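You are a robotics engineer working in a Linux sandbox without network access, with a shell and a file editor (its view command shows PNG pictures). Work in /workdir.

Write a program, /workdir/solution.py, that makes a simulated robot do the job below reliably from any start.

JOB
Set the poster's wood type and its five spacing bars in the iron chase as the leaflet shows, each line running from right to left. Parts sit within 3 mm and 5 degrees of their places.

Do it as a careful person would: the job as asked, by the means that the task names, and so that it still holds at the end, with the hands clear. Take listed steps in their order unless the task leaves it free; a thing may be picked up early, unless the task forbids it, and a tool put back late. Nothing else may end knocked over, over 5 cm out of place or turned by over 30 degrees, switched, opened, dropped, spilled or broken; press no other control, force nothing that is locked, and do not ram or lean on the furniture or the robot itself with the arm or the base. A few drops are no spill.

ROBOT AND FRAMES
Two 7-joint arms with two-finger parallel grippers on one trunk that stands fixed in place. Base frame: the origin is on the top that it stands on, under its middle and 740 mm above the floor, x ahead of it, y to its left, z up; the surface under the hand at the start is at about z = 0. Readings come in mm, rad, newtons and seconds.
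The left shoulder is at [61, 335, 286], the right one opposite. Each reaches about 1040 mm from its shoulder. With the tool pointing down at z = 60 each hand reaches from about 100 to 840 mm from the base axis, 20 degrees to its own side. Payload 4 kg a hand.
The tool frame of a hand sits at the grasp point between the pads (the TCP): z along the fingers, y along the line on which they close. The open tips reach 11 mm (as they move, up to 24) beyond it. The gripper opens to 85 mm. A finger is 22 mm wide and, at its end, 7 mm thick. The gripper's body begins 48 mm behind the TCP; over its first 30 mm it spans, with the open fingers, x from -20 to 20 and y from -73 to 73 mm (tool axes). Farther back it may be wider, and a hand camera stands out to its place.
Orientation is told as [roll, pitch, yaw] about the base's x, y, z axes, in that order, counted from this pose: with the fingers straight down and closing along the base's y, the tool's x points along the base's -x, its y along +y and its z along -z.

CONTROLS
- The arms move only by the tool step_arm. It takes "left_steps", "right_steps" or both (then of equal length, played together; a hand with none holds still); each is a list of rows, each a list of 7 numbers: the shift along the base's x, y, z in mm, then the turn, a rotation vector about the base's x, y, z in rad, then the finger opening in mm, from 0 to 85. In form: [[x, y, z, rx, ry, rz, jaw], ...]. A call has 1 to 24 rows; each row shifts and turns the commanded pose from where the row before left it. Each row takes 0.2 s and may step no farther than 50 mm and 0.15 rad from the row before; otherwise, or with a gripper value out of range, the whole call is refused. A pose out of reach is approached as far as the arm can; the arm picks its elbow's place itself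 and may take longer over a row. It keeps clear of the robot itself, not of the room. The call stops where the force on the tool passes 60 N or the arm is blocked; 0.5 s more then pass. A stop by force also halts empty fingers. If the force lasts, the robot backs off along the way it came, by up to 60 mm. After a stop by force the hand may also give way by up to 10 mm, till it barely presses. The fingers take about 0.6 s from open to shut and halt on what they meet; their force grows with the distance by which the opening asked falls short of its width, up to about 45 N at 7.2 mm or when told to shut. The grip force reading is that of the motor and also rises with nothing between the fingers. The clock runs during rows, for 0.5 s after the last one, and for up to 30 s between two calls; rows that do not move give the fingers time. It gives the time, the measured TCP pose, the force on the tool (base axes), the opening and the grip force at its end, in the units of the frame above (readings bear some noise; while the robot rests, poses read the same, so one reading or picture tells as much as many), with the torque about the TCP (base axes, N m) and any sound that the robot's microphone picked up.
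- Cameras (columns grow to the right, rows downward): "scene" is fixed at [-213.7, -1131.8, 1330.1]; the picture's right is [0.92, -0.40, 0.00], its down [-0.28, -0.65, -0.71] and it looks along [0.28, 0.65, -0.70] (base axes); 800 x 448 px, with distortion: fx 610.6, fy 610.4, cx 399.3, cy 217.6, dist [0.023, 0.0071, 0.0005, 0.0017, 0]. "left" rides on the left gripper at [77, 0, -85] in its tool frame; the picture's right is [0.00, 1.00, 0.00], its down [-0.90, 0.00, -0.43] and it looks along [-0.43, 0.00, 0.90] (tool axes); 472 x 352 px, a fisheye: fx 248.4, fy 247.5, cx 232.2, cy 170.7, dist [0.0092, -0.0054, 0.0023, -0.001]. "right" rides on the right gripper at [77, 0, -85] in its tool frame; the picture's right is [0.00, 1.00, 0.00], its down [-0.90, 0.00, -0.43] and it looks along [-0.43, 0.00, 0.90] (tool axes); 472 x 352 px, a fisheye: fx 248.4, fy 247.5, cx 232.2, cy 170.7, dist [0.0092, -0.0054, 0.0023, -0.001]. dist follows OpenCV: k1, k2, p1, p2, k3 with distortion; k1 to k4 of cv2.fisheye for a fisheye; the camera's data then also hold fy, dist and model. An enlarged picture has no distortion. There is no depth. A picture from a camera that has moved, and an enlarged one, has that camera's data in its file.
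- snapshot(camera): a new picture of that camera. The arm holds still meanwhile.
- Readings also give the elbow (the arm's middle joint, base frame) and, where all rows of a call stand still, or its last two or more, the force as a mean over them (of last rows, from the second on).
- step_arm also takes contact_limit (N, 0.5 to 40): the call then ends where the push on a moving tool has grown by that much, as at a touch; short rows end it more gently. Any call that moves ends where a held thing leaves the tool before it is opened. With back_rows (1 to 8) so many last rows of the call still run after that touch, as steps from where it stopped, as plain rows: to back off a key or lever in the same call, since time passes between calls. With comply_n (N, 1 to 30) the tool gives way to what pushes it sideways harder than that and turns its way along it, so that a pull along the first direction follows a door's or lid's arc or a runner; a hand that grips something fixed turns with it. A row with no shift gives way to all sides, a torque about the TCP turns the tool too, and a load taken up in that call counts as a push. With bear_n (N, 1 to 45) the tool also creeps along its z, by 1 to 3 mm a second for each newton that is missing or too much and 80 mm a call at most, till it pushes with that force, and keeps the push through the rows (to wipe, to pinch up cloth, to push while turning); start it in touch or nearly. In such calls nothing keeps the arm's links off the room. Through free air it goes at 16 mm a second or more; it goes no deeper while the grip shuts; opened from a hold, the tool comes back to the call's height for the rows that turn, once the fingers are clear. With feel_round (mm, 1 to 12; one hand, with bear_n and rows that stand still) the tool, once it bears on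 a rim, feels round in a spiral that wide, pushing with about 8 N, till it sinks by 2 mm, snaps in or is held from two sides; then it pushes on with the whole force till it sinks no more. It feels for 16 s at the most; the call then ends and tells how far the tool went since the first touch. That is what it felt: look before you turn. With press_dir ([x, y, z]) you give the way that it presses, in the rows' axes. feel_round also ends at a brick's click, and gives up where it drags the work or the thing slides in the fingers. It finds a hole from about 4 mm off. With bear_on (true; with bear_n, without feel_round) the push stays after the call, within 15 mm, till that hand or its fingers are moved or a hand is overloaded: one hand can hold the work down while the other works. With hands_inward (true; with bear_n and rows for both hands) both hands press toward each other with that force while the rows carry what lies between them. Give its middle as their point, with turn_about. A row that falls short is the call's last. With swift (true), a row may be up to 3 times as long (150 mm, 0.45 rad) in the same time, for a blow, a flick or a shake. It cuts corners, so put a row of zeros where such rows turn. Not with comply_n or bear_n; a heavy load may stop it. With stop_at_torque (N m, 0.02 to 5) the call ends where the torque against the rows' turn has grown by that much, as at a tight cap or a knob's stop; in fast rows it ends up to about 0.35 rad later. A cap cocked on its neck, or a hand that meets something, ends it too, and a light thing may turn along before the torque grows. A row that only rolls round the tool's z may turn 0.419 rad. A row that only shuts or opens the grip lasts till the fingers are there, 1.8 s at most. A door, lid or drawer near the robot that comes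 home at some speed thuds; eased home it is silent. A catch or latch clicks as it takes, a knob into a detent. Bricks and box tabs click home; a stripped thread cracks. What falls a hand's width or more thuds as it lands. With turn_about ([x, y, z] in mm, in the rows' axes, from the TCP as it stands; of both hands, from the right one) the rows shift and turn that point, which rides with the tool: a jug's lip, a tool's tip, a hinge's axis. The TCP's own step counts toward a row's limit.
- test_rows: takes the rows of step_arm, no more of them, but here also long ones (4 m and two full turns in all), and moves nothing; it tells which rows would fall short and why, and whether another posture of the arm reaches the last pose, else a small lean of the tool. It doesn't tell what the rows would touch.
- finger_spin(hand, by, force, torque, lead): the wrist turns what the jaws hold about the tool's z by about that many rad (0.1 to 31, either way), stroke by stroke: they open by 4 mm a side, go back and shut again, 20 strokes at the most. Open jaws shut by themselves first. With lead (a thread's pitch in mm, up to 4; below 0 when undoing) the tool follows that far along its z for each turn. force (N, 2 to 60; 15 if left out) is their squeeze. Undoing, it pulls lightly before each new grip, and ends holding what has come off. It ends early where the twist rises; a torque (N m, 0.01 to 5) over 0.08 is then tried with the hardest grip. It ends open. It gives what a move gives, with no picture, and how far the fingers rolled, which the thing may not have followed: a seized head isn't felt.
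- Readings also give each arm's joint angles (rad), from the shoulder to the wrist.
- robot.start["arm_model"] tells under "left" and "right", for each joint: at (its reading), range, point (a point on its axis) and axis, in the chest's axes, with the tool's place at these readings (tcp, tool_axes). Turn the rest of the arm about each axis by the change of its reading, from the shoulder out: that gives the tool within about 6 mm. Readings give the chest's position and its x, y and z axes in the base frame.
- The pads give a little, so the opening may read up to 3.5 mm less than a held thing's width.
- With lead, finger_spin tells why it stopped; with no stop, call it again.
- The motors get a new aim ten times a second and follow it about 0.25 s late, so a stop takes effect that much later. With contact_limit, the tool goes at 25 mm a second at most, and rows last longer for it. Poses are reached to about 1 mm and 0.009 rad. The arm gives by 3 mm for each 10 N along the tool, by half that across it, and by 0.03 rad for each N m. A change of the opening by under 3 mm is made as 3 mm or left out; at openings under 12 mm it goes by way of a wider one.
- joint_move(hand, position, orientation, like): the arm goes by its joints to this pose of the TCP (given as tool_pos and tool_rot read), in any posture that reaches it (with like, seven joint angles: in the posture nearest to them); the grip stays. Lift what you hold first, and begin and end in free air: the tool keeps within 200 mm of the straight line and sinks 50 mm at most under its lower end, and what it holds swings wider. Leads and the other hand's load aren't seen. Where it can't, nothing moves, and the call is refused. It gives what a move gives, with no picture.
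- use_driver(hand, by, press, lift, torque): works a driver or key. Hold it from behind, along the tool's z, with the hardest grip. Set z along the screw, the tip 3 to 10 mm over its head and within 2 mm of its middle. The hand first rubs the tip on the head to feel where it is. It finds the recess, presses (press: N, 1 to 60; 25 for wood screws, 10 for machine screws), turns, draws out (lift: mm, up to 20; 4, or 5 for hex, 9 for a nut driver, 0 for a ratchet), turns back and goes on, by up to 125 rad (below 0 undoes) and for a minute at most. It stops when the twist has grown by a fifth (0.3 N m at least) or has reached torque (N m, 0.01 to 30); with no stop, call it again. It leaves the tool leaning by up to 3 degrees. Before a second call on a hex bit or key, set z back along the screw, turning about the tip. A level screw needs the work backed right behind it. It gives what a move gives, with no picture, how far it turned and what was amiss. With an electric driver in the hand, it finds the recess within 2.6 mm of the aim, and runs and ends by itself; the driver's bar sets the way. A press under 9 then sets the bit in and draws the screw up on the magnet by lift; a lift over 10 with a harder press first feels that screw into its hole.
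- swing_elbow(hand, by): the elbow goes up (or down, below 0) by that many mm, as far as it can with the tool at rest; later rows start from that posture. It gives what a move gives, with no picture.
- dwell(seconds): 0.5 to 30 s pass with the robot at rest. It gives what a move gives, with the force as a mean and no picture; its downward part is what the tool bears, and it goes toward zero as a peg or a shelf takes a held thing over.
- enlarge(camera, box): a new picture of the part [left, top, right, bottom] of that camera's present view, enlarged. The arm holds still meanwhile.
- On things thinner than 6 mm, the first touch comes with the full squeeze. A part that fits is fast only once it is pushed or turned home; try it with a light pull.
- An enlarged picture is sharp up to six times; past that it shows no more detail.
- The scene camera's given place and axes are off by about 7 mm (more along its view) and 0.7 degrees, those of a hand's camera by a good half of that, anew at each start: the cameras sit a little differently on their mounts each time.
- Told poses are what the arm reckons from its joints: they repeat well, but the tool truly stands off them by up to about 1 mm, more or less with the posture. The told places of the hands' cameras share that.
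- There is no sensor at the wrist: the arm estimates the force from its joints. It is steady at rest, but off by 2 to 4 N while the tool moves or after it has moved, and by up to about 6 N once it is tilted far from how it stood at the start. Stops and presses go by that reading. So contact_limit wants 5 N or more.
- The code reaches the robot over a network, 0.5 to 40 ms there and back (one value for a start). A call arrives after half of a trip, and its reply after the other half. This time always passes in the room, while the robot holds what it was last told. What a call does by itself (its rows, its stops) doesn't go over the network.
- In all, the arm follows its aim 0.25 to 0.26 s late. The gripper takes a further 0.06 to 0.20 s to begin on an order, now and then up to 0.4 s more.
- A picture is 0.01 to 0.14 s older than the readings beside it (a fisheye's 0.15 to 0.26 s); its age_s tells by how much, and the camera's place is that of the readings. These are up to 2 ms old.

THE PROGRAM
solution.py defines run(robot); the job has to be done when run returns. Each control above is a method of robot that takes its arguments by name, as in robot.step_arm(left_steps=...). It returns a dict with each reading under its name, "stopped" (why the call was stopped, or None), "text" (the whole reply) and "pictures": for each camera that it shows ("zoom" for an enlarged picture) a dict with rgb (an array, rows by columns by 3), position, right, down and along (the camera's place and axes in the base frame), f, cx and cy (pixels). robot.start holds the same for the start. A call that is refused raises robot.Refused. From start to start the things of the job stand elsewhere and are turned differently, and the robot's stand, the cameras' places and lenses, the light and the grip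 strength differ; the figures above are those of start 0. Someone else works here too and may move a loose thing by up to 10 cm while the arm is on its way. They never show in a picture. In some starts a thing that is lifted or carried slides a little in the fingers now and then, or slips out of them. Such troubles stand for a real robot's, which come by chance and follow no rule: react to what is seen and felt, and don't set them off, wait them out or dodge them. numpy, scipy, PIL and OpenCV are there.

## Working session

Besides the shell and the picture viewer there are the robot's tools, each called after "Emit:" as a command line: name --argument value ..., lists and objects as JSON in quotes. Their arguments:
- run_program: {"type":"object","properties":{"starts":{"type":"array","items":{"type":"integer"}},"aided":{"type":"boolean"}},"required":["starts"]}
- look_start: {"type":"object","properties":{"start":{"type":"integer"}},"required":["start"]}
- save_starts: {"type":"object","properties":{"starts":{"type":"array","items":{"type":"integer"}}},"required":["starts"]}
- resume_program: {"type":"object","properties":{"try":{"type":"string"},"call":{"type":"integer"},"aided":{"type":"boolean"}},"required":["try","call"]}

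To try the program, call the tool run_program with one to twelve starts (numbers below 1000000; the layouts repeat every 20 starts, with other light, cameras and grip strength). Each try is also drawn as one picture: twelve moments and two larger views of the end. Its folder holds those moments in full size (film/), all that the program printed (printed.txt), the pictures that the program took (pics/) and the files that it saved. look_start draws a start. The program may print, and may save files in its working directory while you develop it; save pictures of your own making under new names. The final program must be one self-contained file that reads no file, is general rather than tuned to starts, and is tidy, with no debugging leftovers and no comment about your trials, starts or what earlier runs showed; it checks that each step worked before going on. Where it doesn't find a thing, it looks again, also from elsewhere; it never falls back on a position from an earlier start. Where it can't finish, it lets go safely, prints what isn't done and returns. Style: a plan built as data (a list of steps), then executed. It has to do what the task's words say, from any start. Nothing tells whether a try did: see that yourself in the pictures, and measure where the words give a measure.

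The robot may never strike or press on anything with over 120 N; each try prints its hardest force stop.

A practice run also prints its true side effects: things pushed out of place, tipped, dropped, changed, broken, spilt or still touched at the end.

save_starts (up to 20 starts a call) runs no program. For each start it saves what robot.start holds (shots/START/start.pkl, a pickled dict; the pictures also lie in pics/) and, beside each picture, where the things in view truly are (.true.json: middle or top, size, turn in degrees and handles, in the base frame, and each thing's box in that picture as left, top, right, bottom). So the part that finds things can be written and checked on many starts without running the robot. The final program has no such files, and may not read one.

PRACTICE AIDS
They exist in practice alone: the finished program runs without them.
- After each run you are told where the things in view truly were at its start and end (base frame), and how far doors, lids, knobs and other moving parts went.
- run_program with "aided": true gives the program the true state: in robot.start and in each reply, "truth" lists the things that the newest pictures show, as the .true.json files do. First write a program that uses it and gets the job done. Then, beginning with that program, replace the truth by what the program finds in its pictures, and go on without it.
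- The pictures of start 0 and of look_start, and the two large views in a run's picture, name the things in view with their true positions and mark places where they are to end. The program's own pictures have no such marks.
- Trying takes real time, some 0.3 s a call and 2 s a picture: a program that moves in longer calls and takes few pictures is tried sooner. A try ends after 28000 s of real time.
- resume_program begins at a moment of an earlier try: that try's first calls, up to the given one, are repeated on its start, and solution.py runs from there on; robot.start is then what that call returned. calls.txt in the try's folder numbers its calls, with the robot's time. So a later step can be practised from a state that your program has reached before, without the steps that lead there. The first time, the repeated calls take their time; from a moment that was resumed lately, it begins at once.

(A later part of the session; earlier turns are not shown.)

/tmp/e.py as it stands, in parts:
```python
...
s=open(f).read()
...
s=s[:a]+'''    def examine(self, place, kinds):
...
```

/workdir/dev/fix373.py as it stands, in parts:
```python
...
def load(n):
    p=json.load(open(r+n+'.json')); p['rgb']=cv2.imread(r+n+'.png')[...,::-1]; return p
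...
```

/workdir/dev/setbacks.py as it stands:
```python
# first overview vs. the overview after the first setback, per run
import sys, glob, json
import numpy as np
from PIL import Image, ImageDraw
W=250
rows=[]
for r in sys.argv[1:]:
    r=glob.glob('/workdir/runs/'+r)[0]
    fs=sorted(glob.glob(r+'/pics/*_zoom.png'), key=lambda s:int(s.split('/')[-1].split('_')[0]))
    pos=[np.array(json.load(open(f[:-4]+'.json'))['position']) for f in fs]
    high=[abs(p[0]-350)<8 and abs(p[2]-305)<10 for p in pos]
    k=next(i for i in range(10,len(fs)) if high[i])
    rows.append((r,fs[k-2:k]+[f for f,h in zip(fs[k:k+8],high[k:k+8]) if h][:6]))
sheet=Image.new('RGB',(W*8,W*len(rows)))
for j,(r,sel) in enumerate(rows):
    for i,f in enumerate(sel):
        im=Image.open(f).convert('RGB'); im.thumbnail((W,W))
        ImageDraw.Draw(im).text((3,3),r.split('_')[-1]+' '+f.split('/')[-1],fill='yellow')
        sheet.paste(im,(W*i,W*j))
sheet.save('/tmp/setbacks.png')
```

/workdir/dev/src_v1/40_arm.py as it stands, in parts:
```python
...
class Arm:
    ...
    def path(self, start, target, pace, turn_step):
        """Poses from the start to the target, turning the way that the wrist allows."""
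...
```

Emit:
run_program --starts '[415,373]'

```text
start 415: the program ran to its end; ended at 987 s after 651 calls; force stops 0; side effects: none; picture: runs/047_start415/film.png
truly, at the start (base frame, mm): iron type chase middle [260.0, 128.0, 23.0], turned -90.0 degrees; short spacing bar middle [285.0, 296.0, 20.0], turned -90.0 degrees; short spacing bar middle [285.0, -152.0, 20.0], turned -90.0 degrees; long spacing bar middle [385.0, 128.0, 20.0], turned -90.0 degrees; long spacing bar middle [433.0, 128.0, 20.0], turned -90.0 degrees; long spacing bar middle [180.0, -272.0, 20.0], turned -90.0 degrees; letter a block middle [250.0, -285.0, 24.0], turned -90.0 degrees; letter t block middle [327.0, 431.0, 24.0], turned -90.0 degrees; letter e block middle [327.0, 363.0, 24.0], turned -90.0 degrees; letter l block middle [250.0, -217.0, 24.0], turned -90.0 degrees; letter i block middle [404.0, -285.0, 24.0], turned -90.0 degrees; letter e block middle [250.0, 431.0, 24.0], turned -90.0 degrees; letter r block middle [250.0, 363.0, 24.0], turned -90.0 degrees; letter o block middle [327.0, -217.0, 24.0], turned -90.0 degrees; letter u block middle [404.0, 363.0, 24.0], turned -90.0 degrees; letter v block middle [250.0, -353.0, 24.0], turned -90.0 degrees
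truly, at the end (base frame, mm): iron type chase middle [260.0, 128.0, 23.0], turned -90.0 degrees; short spacing bar middle [260.0, 228.0, 25.0], turned -90.0 degrees; short spacing bar middle [260.0, 27.0, 25.0], turned -90.0 degrees; long spacing bar middle [322.0, 128.0, 25.0], turned -90.0 degrees; long spacing bar middle [199.0, 128.0, 25.0], turned -90.0 degrees; long spacing bar middle [261.0, 128.0, 25.0], turned -90.0 degrees; letter a block middle [291.0, 52.0, 29.0], turned -90.0 degrees; letter t block middle [291.0, 83.0, 29.0], turned -90.0 degrees; letter e block middle [291.0, 110.0, 29.0], turned -90.0 degrees; letter l block middle [291.0, 135.0, 29.0], turned -90.0 degrees; letter i block middle [291.0, 156.0, 29.0], turned -90.0 degrees; letter e block middle [230.0, 138.0, 29.0], turned -90.0 degrees; letter r block middle [229.0, 165.0, 29.0], turned -90.0 degrees; letter o block middle [230.0, 51.0, 29.0], turned -90.0 degrees; letter u block middle [230.0, 80.0, 29.0], turned -90.0 degrees; letter v block middle [230.0, 109.0, 29.0], turned -90.0 degrees
I at (-29, 31): the fingers didn't close on the I as planned
All parts are set.

start 373: the program ran to its end; ended at 882 s after 589 calls; force stops 0; side effects: none; picture: runs/047_start373/film.png
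truly, at the start (base frame, mm): iron type chase middle [260.0, 128.0, 23.0], turned -90.0 degrees; short spacing bar middle [285.0, 296.0, 20.0], turned -90.0 degrees; short spacing bar middle [285.0, -152.0, 20.0], turned -90.0 degrees; long spacing bar middle [385.0, 128.0, 20.0], turned -90.0 degrees; long spacing bar middle [433.0, 128.0, 20.0], turned -90.0 degrees; long spacing bar middle [180.0, -272.0, 20.0], turned -90.0 degrees; letter a block middle [250.0, -285.0, 24.0], turned -90.0 degrees; letter t block middle [327.0, 431.0, 24.0], turned -90.0 degrees; letter e block middle [327.0, 363.0, 24.0], turned -90.0 degrees; letter l block middle [250.0, -217.0, 24.0], turned -90.0 degrees; letter i block middle [404.0, -285.0, 24.0], turned -90.0 degrees; letter e block middle [250.0, 431.0, 24.0], turned -90.0 degrees; letter r block middle [250.0, 363.0, 24.0], turned -90.0 degrees; letter o block middle [327.0, -217.0, 24.0], turned -90.0 degrees; letter u block middle [404.0, 363.0, 24.0], turned -90.0 degrees; letter v block middle [250.0, -353.0, 24.0], turned -90.0 degrees
truly, at the end (base frame, mm): iron type chase middle [260.0, 128.0, 23.0], turned -90.0 degrees; short spacing bar middle [260.0, 228.0, 25.0], turned -90.0 degrees; short spacing bar middle [260.0, 27.0, 25.0], turned -90.0 degrees; long spacing bar middle [322.0, 128.0, 25.0], turned -90.0 degrees; long spacing bar middle [199.0, 128.0, 25.0], turned -90.0 degrees; long spacing bar middle [261.0, 128.0, 25.0], turned -90.0 degrees; letter a block middle [291.0, 52.0, 29.0], turned -90.0 degrees; letter t block middle [291.0, 83.0, 29.0], turned -90.0 degrees; letter e block middle [291.0, 110.0, 29.0], turned -90.0 degrees; letter l block middle [291.0, 135.0, 29.0], turned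 -90.0 degrees; letter i block middle [291.0, 156.0, 29.0], turned -90.0 degrees; letter e block middle [230.0, 138.0, 29.0], turned -90.0 degrees; letter r block middle [230.0, 166.0, 29.0], turned -90.0 degrees; letter o block middle [230.0, 51.0, 29.0], turned -90.0 degrees; letter u block middle [229.0, 80.0, 29.0], turned -90.0 degrees; letter v block middle [229.0, 110.0, 29.0], turned -90.0 degrees
All parts are set.
```

```bash
cd /workdir && md5sum solution.py dev/solution_final_v2.py && ls runs | tail -4
```

```text
65085d82f1e80e4500e0eff1bcd4c0a2  solution.py
65085d82f1e80e4500e0eff1bcd4c0a2  dev/solution_final_v2.py
046_start478
046_start499
047_start373
047_start415
```

Emit:
run_program --starts '[520,541,562,583,604,625,646,667,688,712]'

```text
start 520: the program ran to its end; ended at 994 s after 653 calls; force stops 0; side effects: none; picture: runs/048_start520/film.png
truly, at the start (base frame, mm): iron type chase middle [260.0, 128.0, 23.0], turned -90.0 degrees; short spacing bar middle [285.0, 296.0, 20.0], turned -90.0 degrees; short spacing bar middle [285.0, -152.0, 20.0], turned -90.0 degrees; long spacing bar middle [385.0, 128.0, 20.0], turned -90.0 degrees; long spacing bar middle [433.0, 128.0, 20.0], turned -90.0 degrees; long spacing bar middle [180.0, -272.0, 20.0], turned -90.0 degrees; letter a block middle [250.0, -285.0, 24.0], turned -90.0 degrees; letter t block middle [327.0, 431.0, 24.0], turned -90.0 degrees; letter e block middle [327.0, 363.0, 24.0], turned -90.0 degrees; letter l block middle [250.0, -217.0, 24.0], turned -90.0 degrees; letter i block middle [404.0, -285.0, 24.0], turned -90.0 degrees; letter e block middle [250.0, 431.0, 24.0], turned -90.0 degrees; letter r block middle [250.0, 363.0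, 24.0], turned -90.0 degrees; letter o block middle [327.0, -217.0, 24.0], turned -90.0 degrees; letter u block middle [404.0, 363.0, 24.0], turned -90.0 degrees; letter v block middle [250.0, -353.0, 24.0], turned -90.0 degrees
truly, at the end (base frame, mm): iron type chase middle [260.0, 128.0, 23.0], turned -90.0 degrees; short spacing bar middle [260.0, 228.0, 25.0], turned -90.0 degrees; short spacing bar middle [260.0, 27.0, 25.0], turned -90.0 degrees; long spacing bar middle [261.0, 128.0, 25.0], turned -90.0 degrees; long spacing bar middle [322.0, 128.0, 25.0], turned -90.0 degrees; long spacing bar middle [199.0, 128.0, 25.0], turned -90.0 degrees; letter a block middle [291.0, 52.0, 29.0], turned -90.0 degrees; letter t block middle [291.0, 83.0, 29.0], turned -90.0 degrees; letter e block middle [291.0, 109.0, 29.0], turned -90.0 degrees; letter l block middle [291.0, 135.0, 29.0], turned -90.0 degrees; letter i block middle [291.0, 156.0, 29.0], turned -90.0 degrees; letter e block middle [230.0, 138.0, 29.0], turned -90.0 degrees; letter r block middle [229.0, 165.0, 29.0], turned -90.0 degrees; letter o block middle [230.0, 51.0, 29.0], turned -90.0 degrees; letter u block middle [230.0, 80.0, 29.0], turned -90.0 degrees; letter v block middle [230.0, 109.0, 29.0], turned -90.0 degrees
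long bar at (0, 61): the long bar isn't where it was
All parts are set.

start 541: the program ran to its end; ended at 906 s after 615 calls; force stops 0; side effects: none; picture: runs/048_start541/film.png
truly, at the start (base frame, mm): iron type chase middle [260.0, 128.0, 23.0], turned -90.0 degrees; short spacing bar middle [285.0, 296.0, 20.0], turned -90.0 degrees; short spacing bar middle [285.0, -152.0, 20.0], turned -90.0 degrees; long spacing bar middle [385.0, 128.0, 20.0], turned -90.0 degrees; long spacing bar middle [433.0, 128.0, 20.0], turned -90.0 degrees; long spacing bar middle [180.0, -272.0, 20.0], turned -90.0 degrees; letter a block middle [250.0, -285.0, 24.0], turned -90.0 degrees; letter t block middle [327.0, 431.0, 24.0], turned -90.0 degrees; letter e block middle [327.0, 363.0, 24.0], turned -90.0 degrees; letter l block middle [250.0, -217.0, 24.0], turned -90.0 degrees; letter i block middle [404.0, -285.0, 24.0], turned -90.0 degrees; letter e block middle [250.0, 431.0, 24.0], turned -90.0 degrees; letter r block middle [250.0, 363.0, 24.0], turned -90.0 degrees; letter o block middle [327.0, -217.0, 24.0], turned -90.0 degrees; letter u block middle [404.0, 363.0, 24.0], turned -90.0 degrees; letter v block middle [250.0, -353.0, 24.0], turned -90.0 degrees
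truly, at the end (base frame, mm): iron type chase middle [260.0, 128.0, 23.0], turned -90.0 degrees; short spacing bar middle [260.0, 228.0, 25.0], turned -90.0 degrees; short spacing bar middle [260.0, 27.0, 25.0], turned -90.0 degrees; long spacing bar middle [322.0, 128.0, 25.0], turned -90.0 degrees; long spacing bar middle [198.0, 128.0, 25.0], turned -90.0 degrees; long spacing bar middle [261.0, 128.0, 25.0], turned -90.0 degrees; letter a block middle [291.0, 52.0, 29.0], turned -90.0 degrees; letter t block middle [291.0, 83.0, 29.0], turned -90.0 degrees; letter e block middle [291.0, 109.0, 29.0], turned -90.0 degrees; letter l block middle [291.0, 135.0, 29.0], turned -90.0 degrees; letter i block middle [291.0, 156.0, 29.0], turned -90.0 degrees; letter e block middle [230.0, 138.0, 29.0], turned -90.0 degrees; letter r block middle [230.0, 166.0, 29.0], turned -90.0 degrees; letter o block middle [229.0, 50.0, 29.0], turned -90.0 degrees; letter u block middle [230.0, 79.0, 29.0], turned -90.0 degrees; letter v block middle [229.0, 109.0, 29.0], turned -90.0 degrees
All parts are set.

start 562: the program ran to its end; ended at 987 s after 653 calls; force stops 0; side effects: none; picture: runs/048_start562/film.png
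truly, at the start (base frame, mm): iron type chase middle [260.0, 128.0, 23.0], turned -90.0 degrees; short spacing bar middle [285.0, 296.0, 20.0], turned -90.0 degrees; short spacing bar middle [285.0, -152.0, 20.0], turned -90.0 degrees; long spacing bar middle [385.0, 128.0, 20.0], turned -90.0 degrees; long spacing bar middle [433.0, 128.0, 20.0], turned -90.0 degrees; long spacing bar middle [180.0, -272.0, 20.0], turned -90.0 degrees; letter a block middle [250.0, -285.0, 24.0], turned -90.0 degrees; letter t block middle [327.0, 431.0, 24.0], turned -90.0 degrees; letter e block middle [327.0, 363.0, 24.0], turned -90.0 degrees; letter l block middle [250.0, -217.0, 24.0], turned -90.0 degrees; letter i block middle [404.0, -285.0, 24.0], turned -90.0 degrees; letter e block middle [250.0, 431.0, 24.0], turned -90.0 degrees; letter r block middle [250.0, 363.0, 24.0], turned -90.0 degrees; letter o block middle [327.0, -217.0, 24.0], turned -90.0 degrees; letter u block middle [404.0, 363.0, 24.0], turned -90.0 degrees; letter v block middle [250.0, -353.0, 24.0], turned -90.0 degrees
truly, at the end (base frame, mm): iron type chase middle [260.0, 128.0, 23.0], turned -90.0 degrees; short spacing bar middle [260.0, 228.0, 25.0], turned -90.0 degrees; short spacing bar middle [260.0, 27.0, 25.0], turned -90.0 degrees; long spacing bar middle [322.0, 128.0, 25.0], turned -90.0 degrees; long spacing bar middle [198.0, 128.0, 25.0], turned -90.0 degrees; long spacing bar middle [261.0, 128.0, 25.0], turned -90.0 degrees; letter a block middle [291.0, 53.0, 29.0], turned -90.0 degrees; letter t block middle [291.0, 83.0, 29.0], turned -90.0 degrees; letter e block middle [291.0, 110.0, 29.0], turned -90.0 degrees; letter l block middle [291.0, 135.0, 29.0], turned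 -90.0 degrees; letter i block middle [291.0, 156.0, 29.0], turned -90.0 degrees; letter e block middle [230.0, 138.0, 29.0], turned -90.0 degrees; letter r block middle [229.0, 166.0, 29.0], turned -90.0 degrees; letter o block middle [229.0, 51.0, 29.0], turned -90.0 degrees; letter u block middle [230.0, 80.0, 29.0], turned -90.0 degrees; letter v block middle [230.0, 110.0, 29.0], turned -90.0 degrees
V at (18, -31): the V slipped out of the fingers
All parts are set.

start 583: the program ran to its end; ended at 1020 s after 659 calls; force stops 0; side effects: none; picture: runs/048_start583/film.png
truly, at the start (base frame, mm): iron type chase middle [260.0, 128.0, 23.0], turned -90.0 degrees; short spacing bar middle [285.0, 296.0, 20.0], turned -90.0 degrees; short spacing bar middle [285.0, -152.0, 20.0], turned -90.0 degrees; long spacing bar middle [385.0, 128.0, 20.0], turned -90.0 degrees; long spacing bar middle [433.0, 128.0, 20.0], turned -90.0 degrees; long spacing bar middle [180.0, -272.0, 20.0], turned -90.0 degrees; letter a block middle [250.0, -285.0, 24.0], turned -90.0 degrees; letter t block middle [327.0, 431.0, 24.0], turned -90.0 degrees; letter e block middle [327.0, 363.0, 24.0], turned -90.0 degrees; letter l block middle [250.0, -217.0, 24.0], turned -90.0 degrees; letter i block middle [404.0, -285.0, 24.0], turned -90.0 degrees; letter e block middle [250.0, 431.0, 24.0], turned -90.0 degrees; letter r block middle [250.0, 363.0, 24.0], turned -90.0 degrees; letter o block middle [327.0, -217.0, 24.0], turned -90.0 degrees; letter u block middle [404.0, 363.0, 24.0], turned -90.0 degrees; letter v block middle [250.0, -353.0, 24.0], turned -90.0 degrees
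truly, at the end (base frame, mm): iron type chase middle [260.0, 128.0, 23.0], turned -90.0 degrees; short spacing bar middle [260.0, 228.0, 25.0], turned -90.0 degrees; short spacing bar middle [260.0, 27.0, 25.0], turned -108.0 degrees; long spacing bar middle [322.0, 128.0, 25.0], turned -90.0 degrees; long spacing bar middle [199.0, 128.0, 25.0], turned -90.0 degrees; long spacing bar middle [261.0, 128.0, 25.0], turned -90.0 degrees; letter a block middle [291.0, 53.0, 29.0], turned -90.0 degrees; letter t block middle [291.0, 83.0, 29.0], turned -90.0 degrees; letter e block middle [291.0, 110.0, 29.0], turned -90.0 degrees; letter l block middle [291.0, 135.0, 29.0], turned -90.0 degrees; letter i block middle [291.0, 156.0, 29.0], turned -90.0 degrees; letter e block middle [229.0, 138.0, 29.0], turned -90.0 degrees; letter r block middle [230.0, 165.0, 29.0], turned -90.0 degrees; letter o block middle [230.0, 50.0, 29.0], turned -90.0 degrees; letter u block middle [230.0, 79.0, 29.0], turned -90.0 degrees; letter v block middle [230.0, 109.0, 29.0], turned -90.0 degrees
short bar at (100, 0): the short bar slipped out of the fingers
V at (18, -31): the V slipped out of the fingers
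All parts are set.

start 604: the program ran to its end; ended at 1100 s after 723 calls; force stops 0; side effects: none; picture: runs/048_start604/film.png
truly, at the start (base frame, mm): iron type chase middle [260.0, 128.0, 23.0], turned -90.0 degrees; short spacing bar middle [285.0, 296.0, 20.0], turned -90.0 degrees; short spacing bar middle [285.0, -152.0, 20.0], turned -90.0 degrees; long spacing bar middle [385.0, 128.0, 20.0], turned -90.0 degrees; long spacing bar middle [433.0, 128.0, 20.0], turned -90.0 degrees; long spacing bar middle [180.0, -272.0, 20.0], turned -90.0 degrees; letter a block middle [250.0, -285.0, 24.0], turned -90.0 degrees; letter t block middle [327.0, 431.0, 24.0], turned -90.0 degrees; letter e block middle [327.0, 363.0, 24.0], turned -90.0 degrees; letter l block middle [250.0, -217.0, 24.0], turned -90.0 degrees; letter i block middle [404.0, -285.0, 24.0], turned -90.0 degrees; letter e block middle [250.0, 431.0, 24.0], turned -90.0 degrees; letter r block middle [250.0, 363.0, 24.0], turned -90.0 degrees; letter o block middle [327.0, -217.0, 24.0], turned -90.0 degrees; letter u block middle [404.0, 363.0, 24.0], turned -90.0 degrees; letter v block middle [250.0, -353.0, 24.0], turned -90.0 degrees
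truly, at the end (base frame, mm): iron type chase middle [260.0, 128.0, 23.0], turned -90.0 degrees; short spacing bar middle [260.0, 228.0, 25.0], turned -90.0 degrees; short spacing bar middle [260.0, 27.0, 25.0], turned -90.0 degrees; long spacing bar middle [322.0, 128.0, 25.0], turned -90.0 degrees; long spacing bar middle [199.0, 128.0, 25.0], turned -90.0 degrees; long spacing bar middle [261.0, 128.0, 25.0], turned -90.0 degrees; letter a block middle [291.0, 52.0, 29.0], turned -90.0 degrees; letter t block middle [291.0, 83.0, 29.0], turned -90.0 degrees; letter e block middle [291.0, 109.0, 29.0], turned -90.0 degrees; letter l block middle [291.0, 136.0, 29.0], turned -90.0 degrees; letter i block middle [291.0, 157.0, 29.0], turned -90.0 degrees; letter e block middle [229.0, 138.0, 29.0], turned -90.0 degrees; letter r block middle [230.0, 166.0, 29.0], turned -90.0 degrees; letter o block middle [230.0, 51.0, 29.0], turned -90.0 degrees; letter u block middle [230.0, 80.0, 29.0], turned -90.0 degrees; letter v block middle [229.0, 110.0, 29.0], turned -90.0 degrees
V at (18, -31): not seen in the chase: R at (-78, 31)
R at (-38, -31): not seen in the chase: R at (-78, 31)
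All parts are set.

start 625: the program ran to its end; ended at 1015 s after 669 calls; force stops 0; side effects: none; picture: runs/048_start625/film.png
truly, at the start (base frame, mm): iron type chase middle [260.0, 128.0, 23.0], turned -90.0 degrees; short spacing bar middle [285.0, 296.0, 20.0], turned -90.0 degrees; short spacing bar middle [285.0, -152.0, 20.0], turned -90.0 degrees; long spacing bar middle [385.0, 128.0, 20.0], turned -90.0 degrees; long spacing bar middle [433.0, 128.0, 20.0], turned -90.0 degrees; long spacing bar middle [180.0, -272.0, 20.0], turned -90.0 degrees; letter a block middle [250.0, -285.0, 24.0], turned -90.0 degrees; letter t block middle [327.0, 431.0, 24.0], turned -90.0 degrees; letter e block middle [327.0, 363.0, 24.0], turned -90.0 degrees; letter l block middle [250.0, -217.0, 24.0], turned -90.0 degrees; letter i block middle [404.0, -285.0, 24.0], turned -90.0 degrees; letter e block middle [250.0, 431.0, 24.0], turned -90.0 degrees; letter r block middle [250.0, 363.0, 24.0], turned -90.0 degrees; letter o block middle [327.0, -217.0, 24.0], turned -90.0 degrees; letter u block middle [404.0, 363.0, 24.0], turned -90.0 degrees; letter v block middle [250.0, -353.0, 24.0], turned -90.0 degrees
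truly, at the end (base frame, mm): iron type chase middle [260.0, 128.0, 23.0], turned -90.0 degrees; short spacing bar middle [260.0, 228.0, 25.0], turned -90.0 degrees; short spacing bar middle [260.0, 27.0, 25.0], turned -90.0 degrees; long spacing bar middle [322.0, 128.0, 25.0], turned -90.0 degrees; long spacing bar middle [198.0, 128.0, 25.0], turned -90.0 degrees; long spacing bar middle [261.0, 128.0, 25.0], turned -90.0 degrees; letter a block middle [291.0, 53.0, 29.0], turned -90.0 degrees; letter t block middle [291.0, 83.0, 29.0], turned -90.0 degrees; letter e block middle [291.0, 110.0, 29.0], turned -90.0 degrees; letter l block middle [291.0, 135.0, 29.0], turned -90.0 degrees; letter i block middle [291.0, 156.0, 29.0], turned -90.0 degrees; letter e block middle [230.0, 138.0, 29.0], turned -90.0 degrees; letter r block middle [230.0, 165.0, 29.0], turned -90.0 degrees; letter o block middle [230.0, 51.0, 29.0], turned -90.0 degrees; letter u block middle [230.0, 80.0, 29.0], turned -90.0 degrees; letter v block middle [230.0, 109.0, 29.0], turned -90.0 degrees
short bar at (100, 0): the short bar isn't where it was
All parts are set.

start 646: the program ran to its end; ended at 970 s after 644 calls; force stops 0; side effects: none; picture: runs/048_start646/film.png
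truly, at the start (base frame, mm): iron type chase middle [260.0, 128.0, 23.0], turned -90.0 degrees; short spacing bar middle [285.0, 296.0, 20.0], turned -90.0 degrees; short spacing bar middle [285.0, -152.0, 20.0], turned -90.0 degrees; long spacing bar middle [385.0, 128.0, 20.0], turned -90.0 degrees; long spacing bar middle [433.0, 128.0, 20.0], turned -90.0 degrees; long spacing bar middle [180.0, -272.0, 20.0], turned -90.0 degrees; letter a block middle [250.0, -285.0, 24.0], turned -90.0 degrees; letter t block middle [327.0, 431.0, 24.0], turned -90.0 degrees; letter e block middle [327.0, 363.0, 24.0], turned -90.0 degrees; letter l block middle [250.0, -217.0, 24.0], turned -90.0 degrees; letter i block middle [404.0, -285.0, 24.0], turned -90.0 degrees; letter e block middle [250.0, 431.0, 24.0], turned -90.0 degrees; letter r block middle [250.0, 363.0, 24.0], turned -90.0 degrees; letter o block middle [327.0, -217.0, 24.0], turned -90.0 degrees; letter u block middle [404.0, 363.0, 24.0], turned -90.0 degrees; letter v block middle [250.0, -353.0, 24.0], turned -90.0 degrees
truly, at the end (base frame, mm): iron type chase middle [260.0, 128.0, 23.0], turned -90.0 degrees; short spacing bar middle [260.0, 228.0, 25.0], turned -90.0 degrees; short spacing bar middle [260.0, 27.0, 25.0], turned -90.0 degrees; long spacing bar middle [322.0, 128.0, 25.0], turned -90.0 degrees; long spacing bar middle [198.0, 128.0, 25.0], turned -90.0 degrees; long spacing bar middle [261.0, 128.0, 25.0], turned -90.0 degrees; letter a block middle [291.0, 52.0, 29.0], turned -90.0 degrees; letter t block middle [291.0, 83.0, 29.0], turned -90.0 degrees; letter e block middle [291.0, 109.0, 29.0], turned -90.0 degrees; letter l block middle [291.0, 135.0, 29.0], turned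 -90.0 degrees; letter i block middle [291.0, 156.0, 29.0], turned -90.0 degrees; letter e block middle [230.0, 138.0, 29.0], turned -90.0 degrees; letter r block middle [230.0, 165.0, 29.0], turned -90.0 degrees; letter o block middle [230.0, 51.0, 29.0], turned -90.0 degrees; letter u block middle [230.0, 80.0, 29.0], turned -90.0 degrees; letter v block middle [230.0, 109.0, 29.0], turned -90.0 degrees
R at (-38, -31): the fingers didn't close on the R as planned
All parts are set.

start 667: the program ran to its end; ended at 962 s after 649 calls; force stops 0; side effects: none; picture: runs/048_start667/film.png
truly, at the start (base frame, mm): iron type chase middle [260.0, 128.0, 23.0], turned -90.0 degrees; short spacing bar middle [285.0, 296.0, 20.0], turned -90.0 degrees; short spacing bar middle [285.0, -152.0, 20.0], turned -90.0 degrees; long spacing bar middle [385.0, 128.0, 20.0], turned -90.0 degrees; long spacing bar middle [433.0, 128.0, 20.0], turned -90.0 degrees; long spacing bar middle [180.0, -272.0, 20.0], turned -90.0 degrees; letter a block middle [250.0, -285.0, 24.0], turned -90.0 degrees; letter t block middle [327.0, 431.0, 24.0], turned -90.0 degrees; letter e block middle [327.0, 363.0, 24.0], turned -90.0 degrees; letter l block middle [250.0, -217.0, 24.0], turned -90.0 degrees; letter i block middle [404.0, -285.0, 24.0], turned -90.0 degrees; letter e block middle [250.0, 431.0, 24.0], turned -90.0 degrees; letter r block middle [250.0, 363.0, 24.0], turned -90.0 degrees; letter o block middle [327.0, -217.0, 24.0], turned -90.0 degrees; letter u block middle [404.0, 363.0, 24.0], turned -90.0 degrees; letter v block middle [250.0, -353.0, 24.0], turned -90.0 degrees
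truly, at the end (base frame, mm): iron type chase middle [260.0, 128.0, 23.0], turned -90.0 degrees; short spacing bar middle [260.0, 228.0, 25.0], turned -90.0 degrees; short spacing bar middle [260.0, 27.0, 25.0], turned -90.0 degrees; long spacing bar middle [322.0, 128.0, 25.0], turned -90.0 degrees; long spacing bar middle [198.0, 128.0, 25.0], turned -90.0 degrees; long spacing bar middle [261.0, 128.0, 25.0], turned -90.0 degrees; letter a block middle [291.0, 53.0, 29.0], turned -90.0 degrees; letter t block middle [291.0, 83.0, 29.0], turned -90.0 degrees; letter e block middle [291.0, 110.0, 29.0], turned -90.0 degrees; letter l block middle [291.0, 135.0, 29.0], turned -90.0 degrees; letter i block middle [291.0, 156.0, 29.0], turned -90.0 degrees; letter e block middle [230.0, 138.0, 29.0], turned -90.0 degrees; letter r block middle [229.0, 166.0, 29.0], turned -90.0 degrees; letter o block middle [230.0, 51.0, 29.0], turned -90.0 degrees; letter u block middle [230.0, 80.0, 29.0], turned -90.0 degrees; letter v block middle [230.0, 110.0, 29.0], turned -90.0 degrees
long bar at (0, 0): a finger met something beside the long bar
All parts are set.

start 688: the program ran to its end; ended at 1054 s after 692 calls; force stops 0; side effects: none; picture: runs/048_start688/film.png
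truly, at the start (base frame, mm): iron type chase middle [260.0, 128.0, 23.0], turned -90.0 degrees; short spacing bar middle [285.0, 296.0, 20.0], turned -90.0 degrees; short spacing bar middle [285.0, -152.0, 20.0], turned -90.0 degrees; long spacing bar middle [385.0, 128.0, 20.0], turned -90.0 degrees; long spacing bar middle [433.0, 128.0, 20.0], turned -90.0 degrees; long spacing bar middle [180.0, -272.0, 20.0], turned -90.0 degrees; letter a block middle [250.0, -285.0, 24.0], turned -90.0 degrees; letter t block middle [327.0, 431.0, 24.0], turned -90.0 degrees; letter e block middle [327.0, 363.0, 24.0], turned -90.0 degrees; letter l block middle [250.0, -217.0, 24.0], turned -90.0 degrees; letter i block middle [404.0, -285.0, 24.0], turned -90.0 degrees; letter e block middle [250.0, 431.0, 24.0], turned -90.0 degrees; letter r block middle [250.0, 363.0, 24.0], turned -90.0 degrees; letter o block middle [327.0, -217.0, 24.0], turned -90.0 degrees; letter u block middle [404.0, 363.0, 24.0], turned -90.0 degrees; letter v block middle [250.0, -353.0, 24.0], turned -90.0 degrees
truly, at the end (base frame, mm): iron type chase middle [260.0, 128.0, 23.0], turned -90.0 degrees; short spacing bar middle [260.0, 228.0, 25.0], turned -90.0 degrees; short spacing bar middle [260.0, 27.0, 25.0], turned -90.0 degrees; long spacing bar middle [322.0, 128.0, 25.0], turned -90.0 degrees; long spacing bar middle [199.0, 128.0, 25.0], turned -90.0 degrees; long spacing bar middle [261.0, 128.0, 25.0], turned -90.0 degrees; letter a block middle [291.0, 52.0, 29.0], turned -90.0 degrees; letter t block middle [291.0, 83.0, 29.0], turned -90.0 degrees; letter e block middle [291.0, 110.0, 29.0], turned -90.0 degrees; letter l block middle [291.0, 136.0, 29.0], turned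 -90.0 degrees; letter i block middle [291.0, 156.0, 29.0], turned -90.0 degrees; letter e block middle [230.0, 137.0, 29.0], turned -90.0 degrees; letter r block middle [230.0, 165.0, 29.0], turned -90.0 degrees; letter o block middle [229.0, 50.0, 29.0], turned -90.0 degrees; letter u block middle [229.0, 79.0, 29.0], turned -90.0 degrees; letter v block middle [230.0, 109.0, 29.0], turned -90.0 degrees
T at (44, 31): the T slipped out of the fingers
L at (-8, 31): the L slipped out of the fingers
R at (-38, -31): the R slipped out of the fingers
All parts are set.

start 712: the program ran to its end; ended at 969 s after 633 calls; force stops 0; side effects: none; picture: runs/048_start712/film.png
truly, at the start (base frame, mm): iron type chase middle [259.0, 131.0, 23.0], turned -90.0 degrees; short spacing bar middle [285.0, 299.0, 20.0], turned -90.0 degrees; short spacing bar middle [283.0, -149.0, 20.0], turned -90.0 degrees; long spacing bar middle [384.0, 130.0, 20.0], turned -90.0 degrees; long spacing bar middle [432.0, 130.0, 20.0], turned -90.0 degrees; long spacing bar middle [177.0, -269.0, 20.0], turned -90.0 degrees; letter a block middle [247.0, -282.0, 24.0], turned -90.0 degrees; letter t block middle [328.0, 434.0, 24.0], turned -90.0 degrees; letter e block middle [327.0, 366.0, 24.0], turned -90.0 degrees; letter l block middle [248.0, -214.0, 24.0], turned -90.0 degrees; letter i block middle [401.0, -283.0, 24.0], turned -90.0 degrees; letter e block middle [251.0, 434.0, 24.0], turned -90.0 degrees; letter r block middle [250.0, 366.0, 24.0], turned -90.0 degrees; letter o block middle [325.0, -214.0, 24.0], turned -90.0 degrees; letter u block middle [404.0, 365.0, 24.0], turned -90.0 degrees; letter v block middle [247.0, -350.0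, 24.0], turned -90.0 degrees
truly, at the end (base frame, mm): iron type chase middle [259.0, 131.0, 23.0], turned -90.0 degrees; short spacing bar middle [260.0, 231.0, 25.0], turned -90.0 degrees; short spacing bar middle [259.0, 30.0, 25.0], turned -90.0 degrees; long spacing bar middle [321.0, 131.0, 25.0], turned -90.0 degrees; long spacing bar middle [198.0, 131.0, 25.0], turned -90.0 degrees; long spacing bar middle [260.0, 131.0, 25.0], turned -90.0 degrees; letter a block middle [290.0, 55.0, 29.0], turned -90.0 degrees; letter t block middle [290.0, 86.0, 29.0], turned -90.0 degrees; letter e block middle [290.0, 112.0, 29.0], turned -90.0 degrees; letter l block middle [290.0, 138.0, 29.0], turned -90.0 degrees; letter i block middle [291.0, 159.0, 29.0], turned -90.0 degrees; letter e block middle [229.0, 141.0, 29.0], turned -90.0 degrees; letter r block middle [229.0, 168.0, 29.0], turned -90.0 degrees; letter o block middle [228.0, 54.0, 29.0], turned -90.0 degrees; letter u block middle [229.0, 83.0, 29.0], turned -90.0 degrees; letter v block middle [229.0, 112.0, 29.0], turned -90.0 degrees
short bar at (-100, 0): the short bar slipped out of the fingers
All parts are set.
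```

```bash
cd /workdir && python3 - <<'EOF'
import glob
from PIL import Image, ImageDraw
runs=sorted(glob.glob('/workdir/runs/048_*'))
W=390
sheet=Image.new('RGB',(W*5,W*2))
for i,r in enumerate(runs):
    f=sorted(glob.glob(r+'/pics/*_zoom.png'), key=lambda s:int(s.split('/')[-1].split('_')[0]))[-1]
    im=Image.open(f).convert('RGB').resize((W,W),Image.LANCZOS)
    ImageDraw.Draw(im).text((4,4),r.split('/')[-1],fill='yellow')
    sheet.paste(im,(W*(i%5),W*(i//5)))
sheet.save('/tmp/ends.png')
r='/workdir/runs/048_start583'
fs=sorted(glob.glob(r+'/pics/*.png'), key=lambda s:int(s.split('/')[-1].split('_')[0]))[19:37]
W=300
sheet=Image.new('RGB',(W*6,W*3))
for i,f in enumerate(fs):
    im=Image.open(f).convert('RGB'); im.thumbnail((W,W))
    ImageDraw.Draw(im).text((3,3),f.split('/')[-1],fill='yellow')
    sheet.paste(im,(W*(i%6),W*(i//6)))
sheet.save('/tmp/s583.png')
EOF
```

```text
(no output)
```

View /tmp/ends.png

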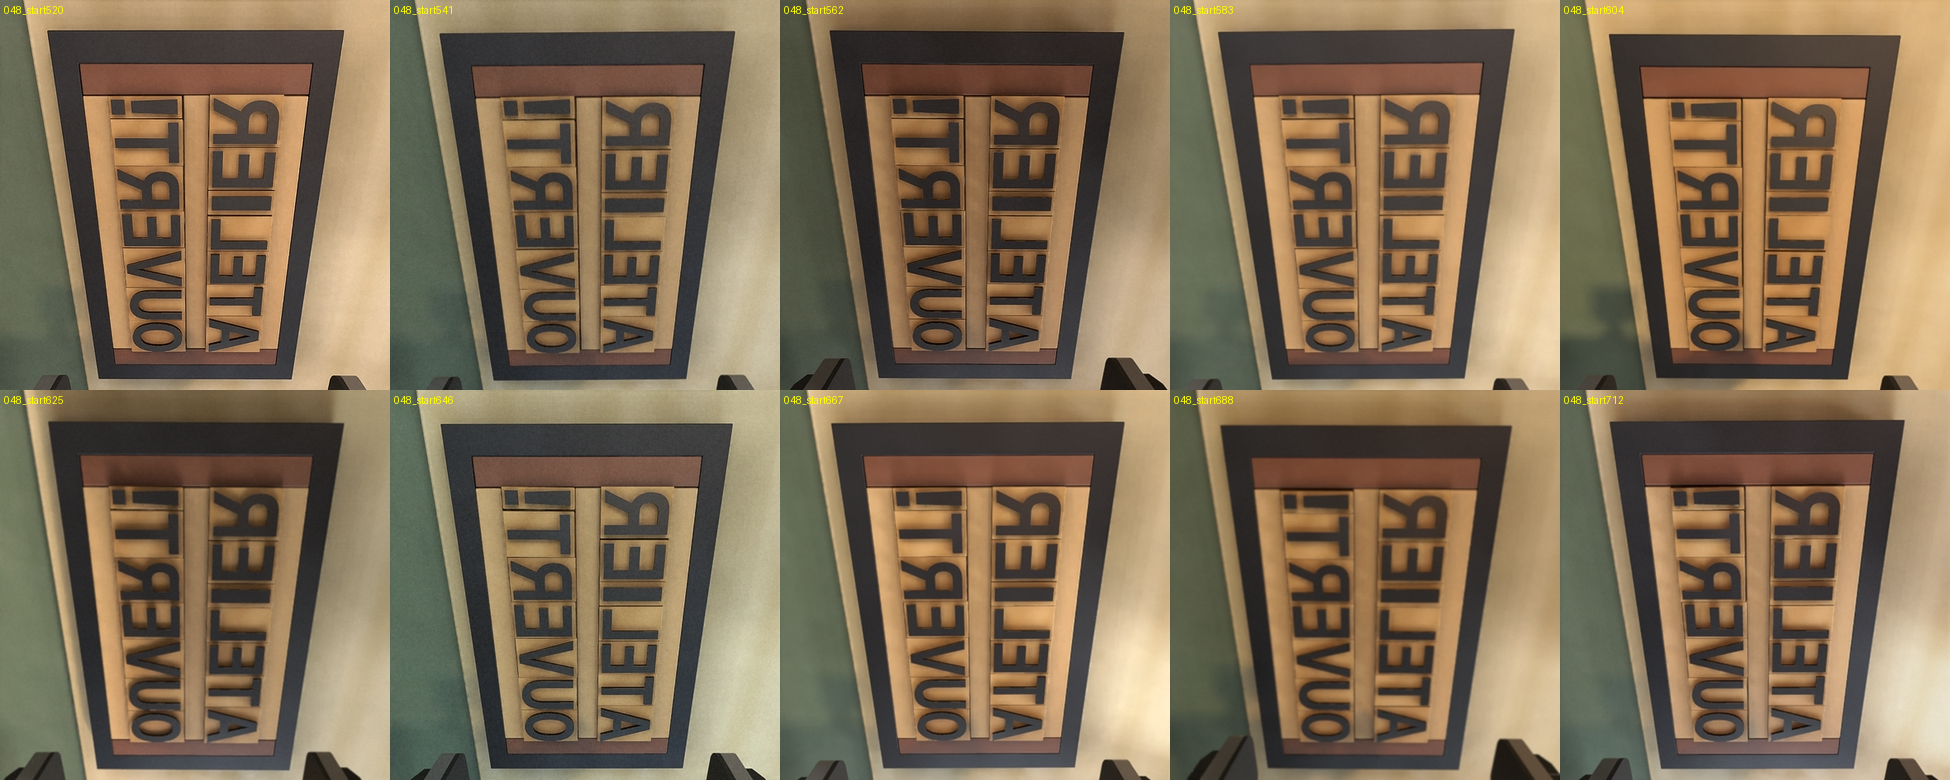

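View /tmp/s583.png

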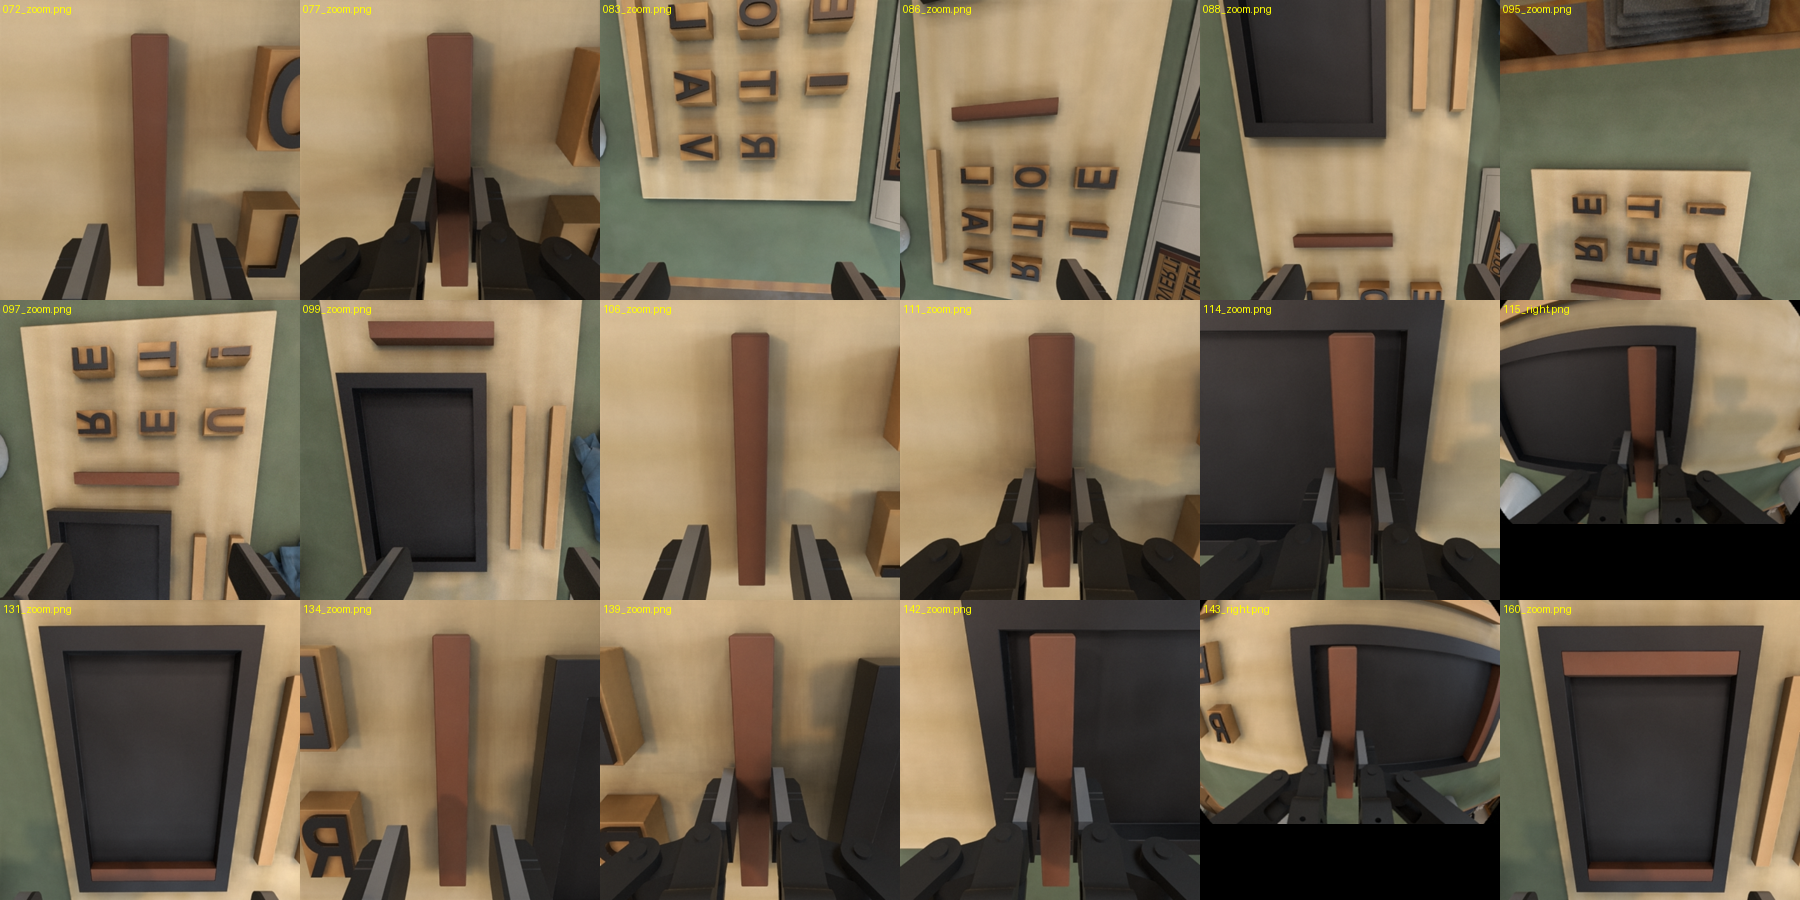

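```bash
cd /workdir && python3 - <<'EOF'
import pickle,glob,os
for r in sorted(glob.glob('runs/033_*')+glob.glob('runs/043_*')+glob.glob('runs/040_*')+glob.glob('runs/034_*')):
    if not os.path.exists(r+'/dev.pkl'): continue
    try: D=pickle.load(open(r+'/dev.pkl','rb'))
    except Exception as e: print(r,'unreadable',type(e).__name__); continue
    kinds={}
    for f in D['fits']:
        if 'bar' in f['kind']: kinds.setdefault(f['shot'],f['kind'])
    out=[];prev=-9
    for i,s in enumerate(D['shots']):
        if 12<s['opening']<18 and i in kinds:
            out.append((' ' if i-prev==1 else ' | '+s['side'][0]+kinds[i][0].upper()+' ')+'%.1f'%s['opening']); prev=i
    slips=[l.split(':')[0].split(' at')[0][0].upper() for l in open(r+'/printed.txt') if 'bar slipped' in l]
    print(r[5:].replace('_start',':'),''.join(slips),''.join(out))
EOF
python3 - <<'EOF'
import json,glob
f=sorted(glob.glob('/workdir/shots/*/pics/*scene*.true.json')+glob.glob('/workdir/shots/*/*scene*.true.json'))[0]
D=json.load(open(f)); L=D if isinstance(D,list) else D.get('things',D)
for t in L:
    if 'bar' in str(t)[:80]: print(t); break
EOF
```

```text
033:10   | rS 15.9 15.9 | rS 15.9 15.9 | lL 15.9 15.9 | lL 15.9 15.9 | lL 15.9 15.9
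033:11 S  | rS 16.0 | rS 16.0 16.0 | rS 16.0 16.0 | lL 16.0 16.0 | lL 16.0 16.0 | lL 16.0 16.0
033:12   | rS 16.1 16.1 | rS 16.1 16.1 | lL 16.1 16.1 | lL 16.1 16.1 | lL 16.1 16.1
033:13   | rS 15.9 15.9 | rS 15.9 15.9 | lL 15.9 15.9 | lL 15.9 15.9 | lL 15.9 15.9
033:14   | rS 16.0 16.0 | rS 16.0 16.0 | lL 16.0 16.0 | lL 16.0 16.0 | lL 16.0 16.0
033:15   | rS 16.0 16.0 | rS 16.0 16.0 | lL 16.0 16.0 | lL 16.0 16.0 | lL 16.0 16.0
033:16   | rS 16.0 16.0 | rS 16.0 16.0 | lL 16.0 16.0 | lL 16.0 16.0 | lL 16.0 16.0
033:17 L  | rS 16.1 16.1 | rS 16.1 16.1 | lL 16.1 16.1 | lL 16.1 | lL 16.1 16.1 | lL 16.1 16.1
034:18   | rS 16.0 16.0 | rS 16.0 16.0 | lL 16.0 16.0 | lL 16.0 16.0 | lL 16.0 16.0
034:19 SSL  | rS 16.0 16.0 | rS 16.0 16.0 | rS 16.0 16.0 | lL 16.0 16.0 | lL 16.0 16.0 | lL 16.0 16.0
034:22 SSSS  | rS 16.1 | rS 16.1 | rS 16.1 | rS 16.1 16.1 | rS 16.1 16.1 | lL 16.1 16.1 | lL 16.1 16.1 | lL 16.1 16.1
034:24 LLL  | rS 16.0 16.0 | rS 16.0 16.0 | lL 16.0 16.0 | lL 16.0 | rL 16.0 16.0 | lL 16.0 | lL 16.0 16.0
034:29 SL  | rS 16.0 16.0 | rS 16.0 | rS 16.0 16.0 | lL 16.0 16.0 | lL 16.0 16.0 | lL 16.0 | lL 16.0 16.0
034:32 S  | rS 16.0 16.0 | rS 16.0 16.0 | rS 16.0 16.0 | lL 16.0 16.0 | lL 16.0 16.0 | lL 16.0 16.0
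034:34 SL  | rS 15.8 15.8 | rS 15.8 15.8 | lL 15.8 15.8 | lL 15.8 15.8 | lL 15.8 15.8
034:35 L  | rS 16.0 16.0 | rS 16.0 16.0 | lL 16.0 16.0 | lL 16.0 | lL 16.0 16.0 | lL 16.0 16.0 | lL 16.0
040:35 L  | rS 16.0 16.0 | rS 16.0 16.0 | lL 16.0 16.0 | lL 16.0 | lL 16.0 16.0
040:42 SL  | rS 16.0 16.0 | rS 16.0 16.0 | lL 16.0 16.0 | lL 16.0 16.0 | lL 16.0 16.0
040:43   | rS 16.0 16.0 | rS 16.0 16.0 | lL 16.0 16.0 | lL 16.0 16.0 | rL 16.0 | lL 16.0 16.0
040:45 L  | rS 15.8 15.8 | rS 15.8 15.8 | lL 15.8 15.8 | lL 15.8 15.8 | lL 15.8 15.8
040:46 L  | rS 15.8 15.8 | rS 15.8 15.8 | lL 15.8 | lL 15.8 15.8 | lL 15.8 15.8
040:47 SLL  | rS 16.0 | rS 16.0 16.0 | lL 16.0 16.0 | lL 16.0 16.0 | rL 16.0 16.0 | lL 16.0 16.0
043:51 LL  | rS 16.0 16.0 | rS 16.0 16.0 | lL 16.0 16.0 | lL 16.0 | lL 16.0 | lL 16.0 16.0 | rL 16.0 | rL 16.0 16.0
043:52 L  | rS 16.0 16.0 | rS 16.0 16.0 | lL 16.0 16.0 | rL 16.0 16.0 | lL 16.0 16.0
043:53 LL  | rS 15.9 15.9 | rS 15.9 15.9 | lL 15.9 15.9 | lL 15.9 | lL 15.9 15.9 | lL 15.9 15.9
043:54 SLLL  | rS 16.0 16.0 | rS 16.0 16.0 | rS 16.0 16.0 | lL 16.0 16.0 | lL 16.0 16.0 | lL 16.0 16.0 | lL 16.0 16.0
043:55 SSSSS  | rS 16.1 16.1 | rS 16.1 | rS 16.1 16.1 | rS 16.1 16.1 | rS 16.1 16.1 | lL 16.1 16.1 | lL 16.1 16.1 | lL 16.1 16.1
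043:56 L  | rS 15.9 15.9 | rS 15.9 15.9 | lL 15.9 15.9 | lL 15.9 | lL 15.9 15.9
043:57 SL  | rS 16.0 | rS 16.0 16.0 | rS 16.0 16.0 | lL 16.0 16.0 | lL 16.0 16.0 | lL 16.0 16.0
043:58 LL  | rS 15.9 15.9 | rS 15.9 15.9 | lL 15.9 15.9 | lL 15.9 15.9 | lL 15.9 | lL 15.9 15.9 | lL 15.9 15.9
{'name': 'short spacing bar', 'centre': [285.0, 296.0, 20.0], 'size': [16.0, 139.0, 16.0], 'yaw': -90.0, 'tilt': 0, 'foot_top_z': [12.0, 28.0], 'box': [342, 175, 364, 187]}
```

```bash
cd /workdir; sed -i 's/^W=250/W=200/' dev/setbacks.py && python3 dev/setbacks.py 048_start520 048_start625 048_start646 048_start667 048_start604; md5sum solution.py runs/048_start712/solution.py; grep -c "_SEED\|pickle\|truth" solution.py
```

```text
65085d82f1e80e4500e0eff1bcd4c0a2  solution.py
65085d82f1e80e4500e0eff1bcd4c0a2  runs/048_start712/solution.py
0
```

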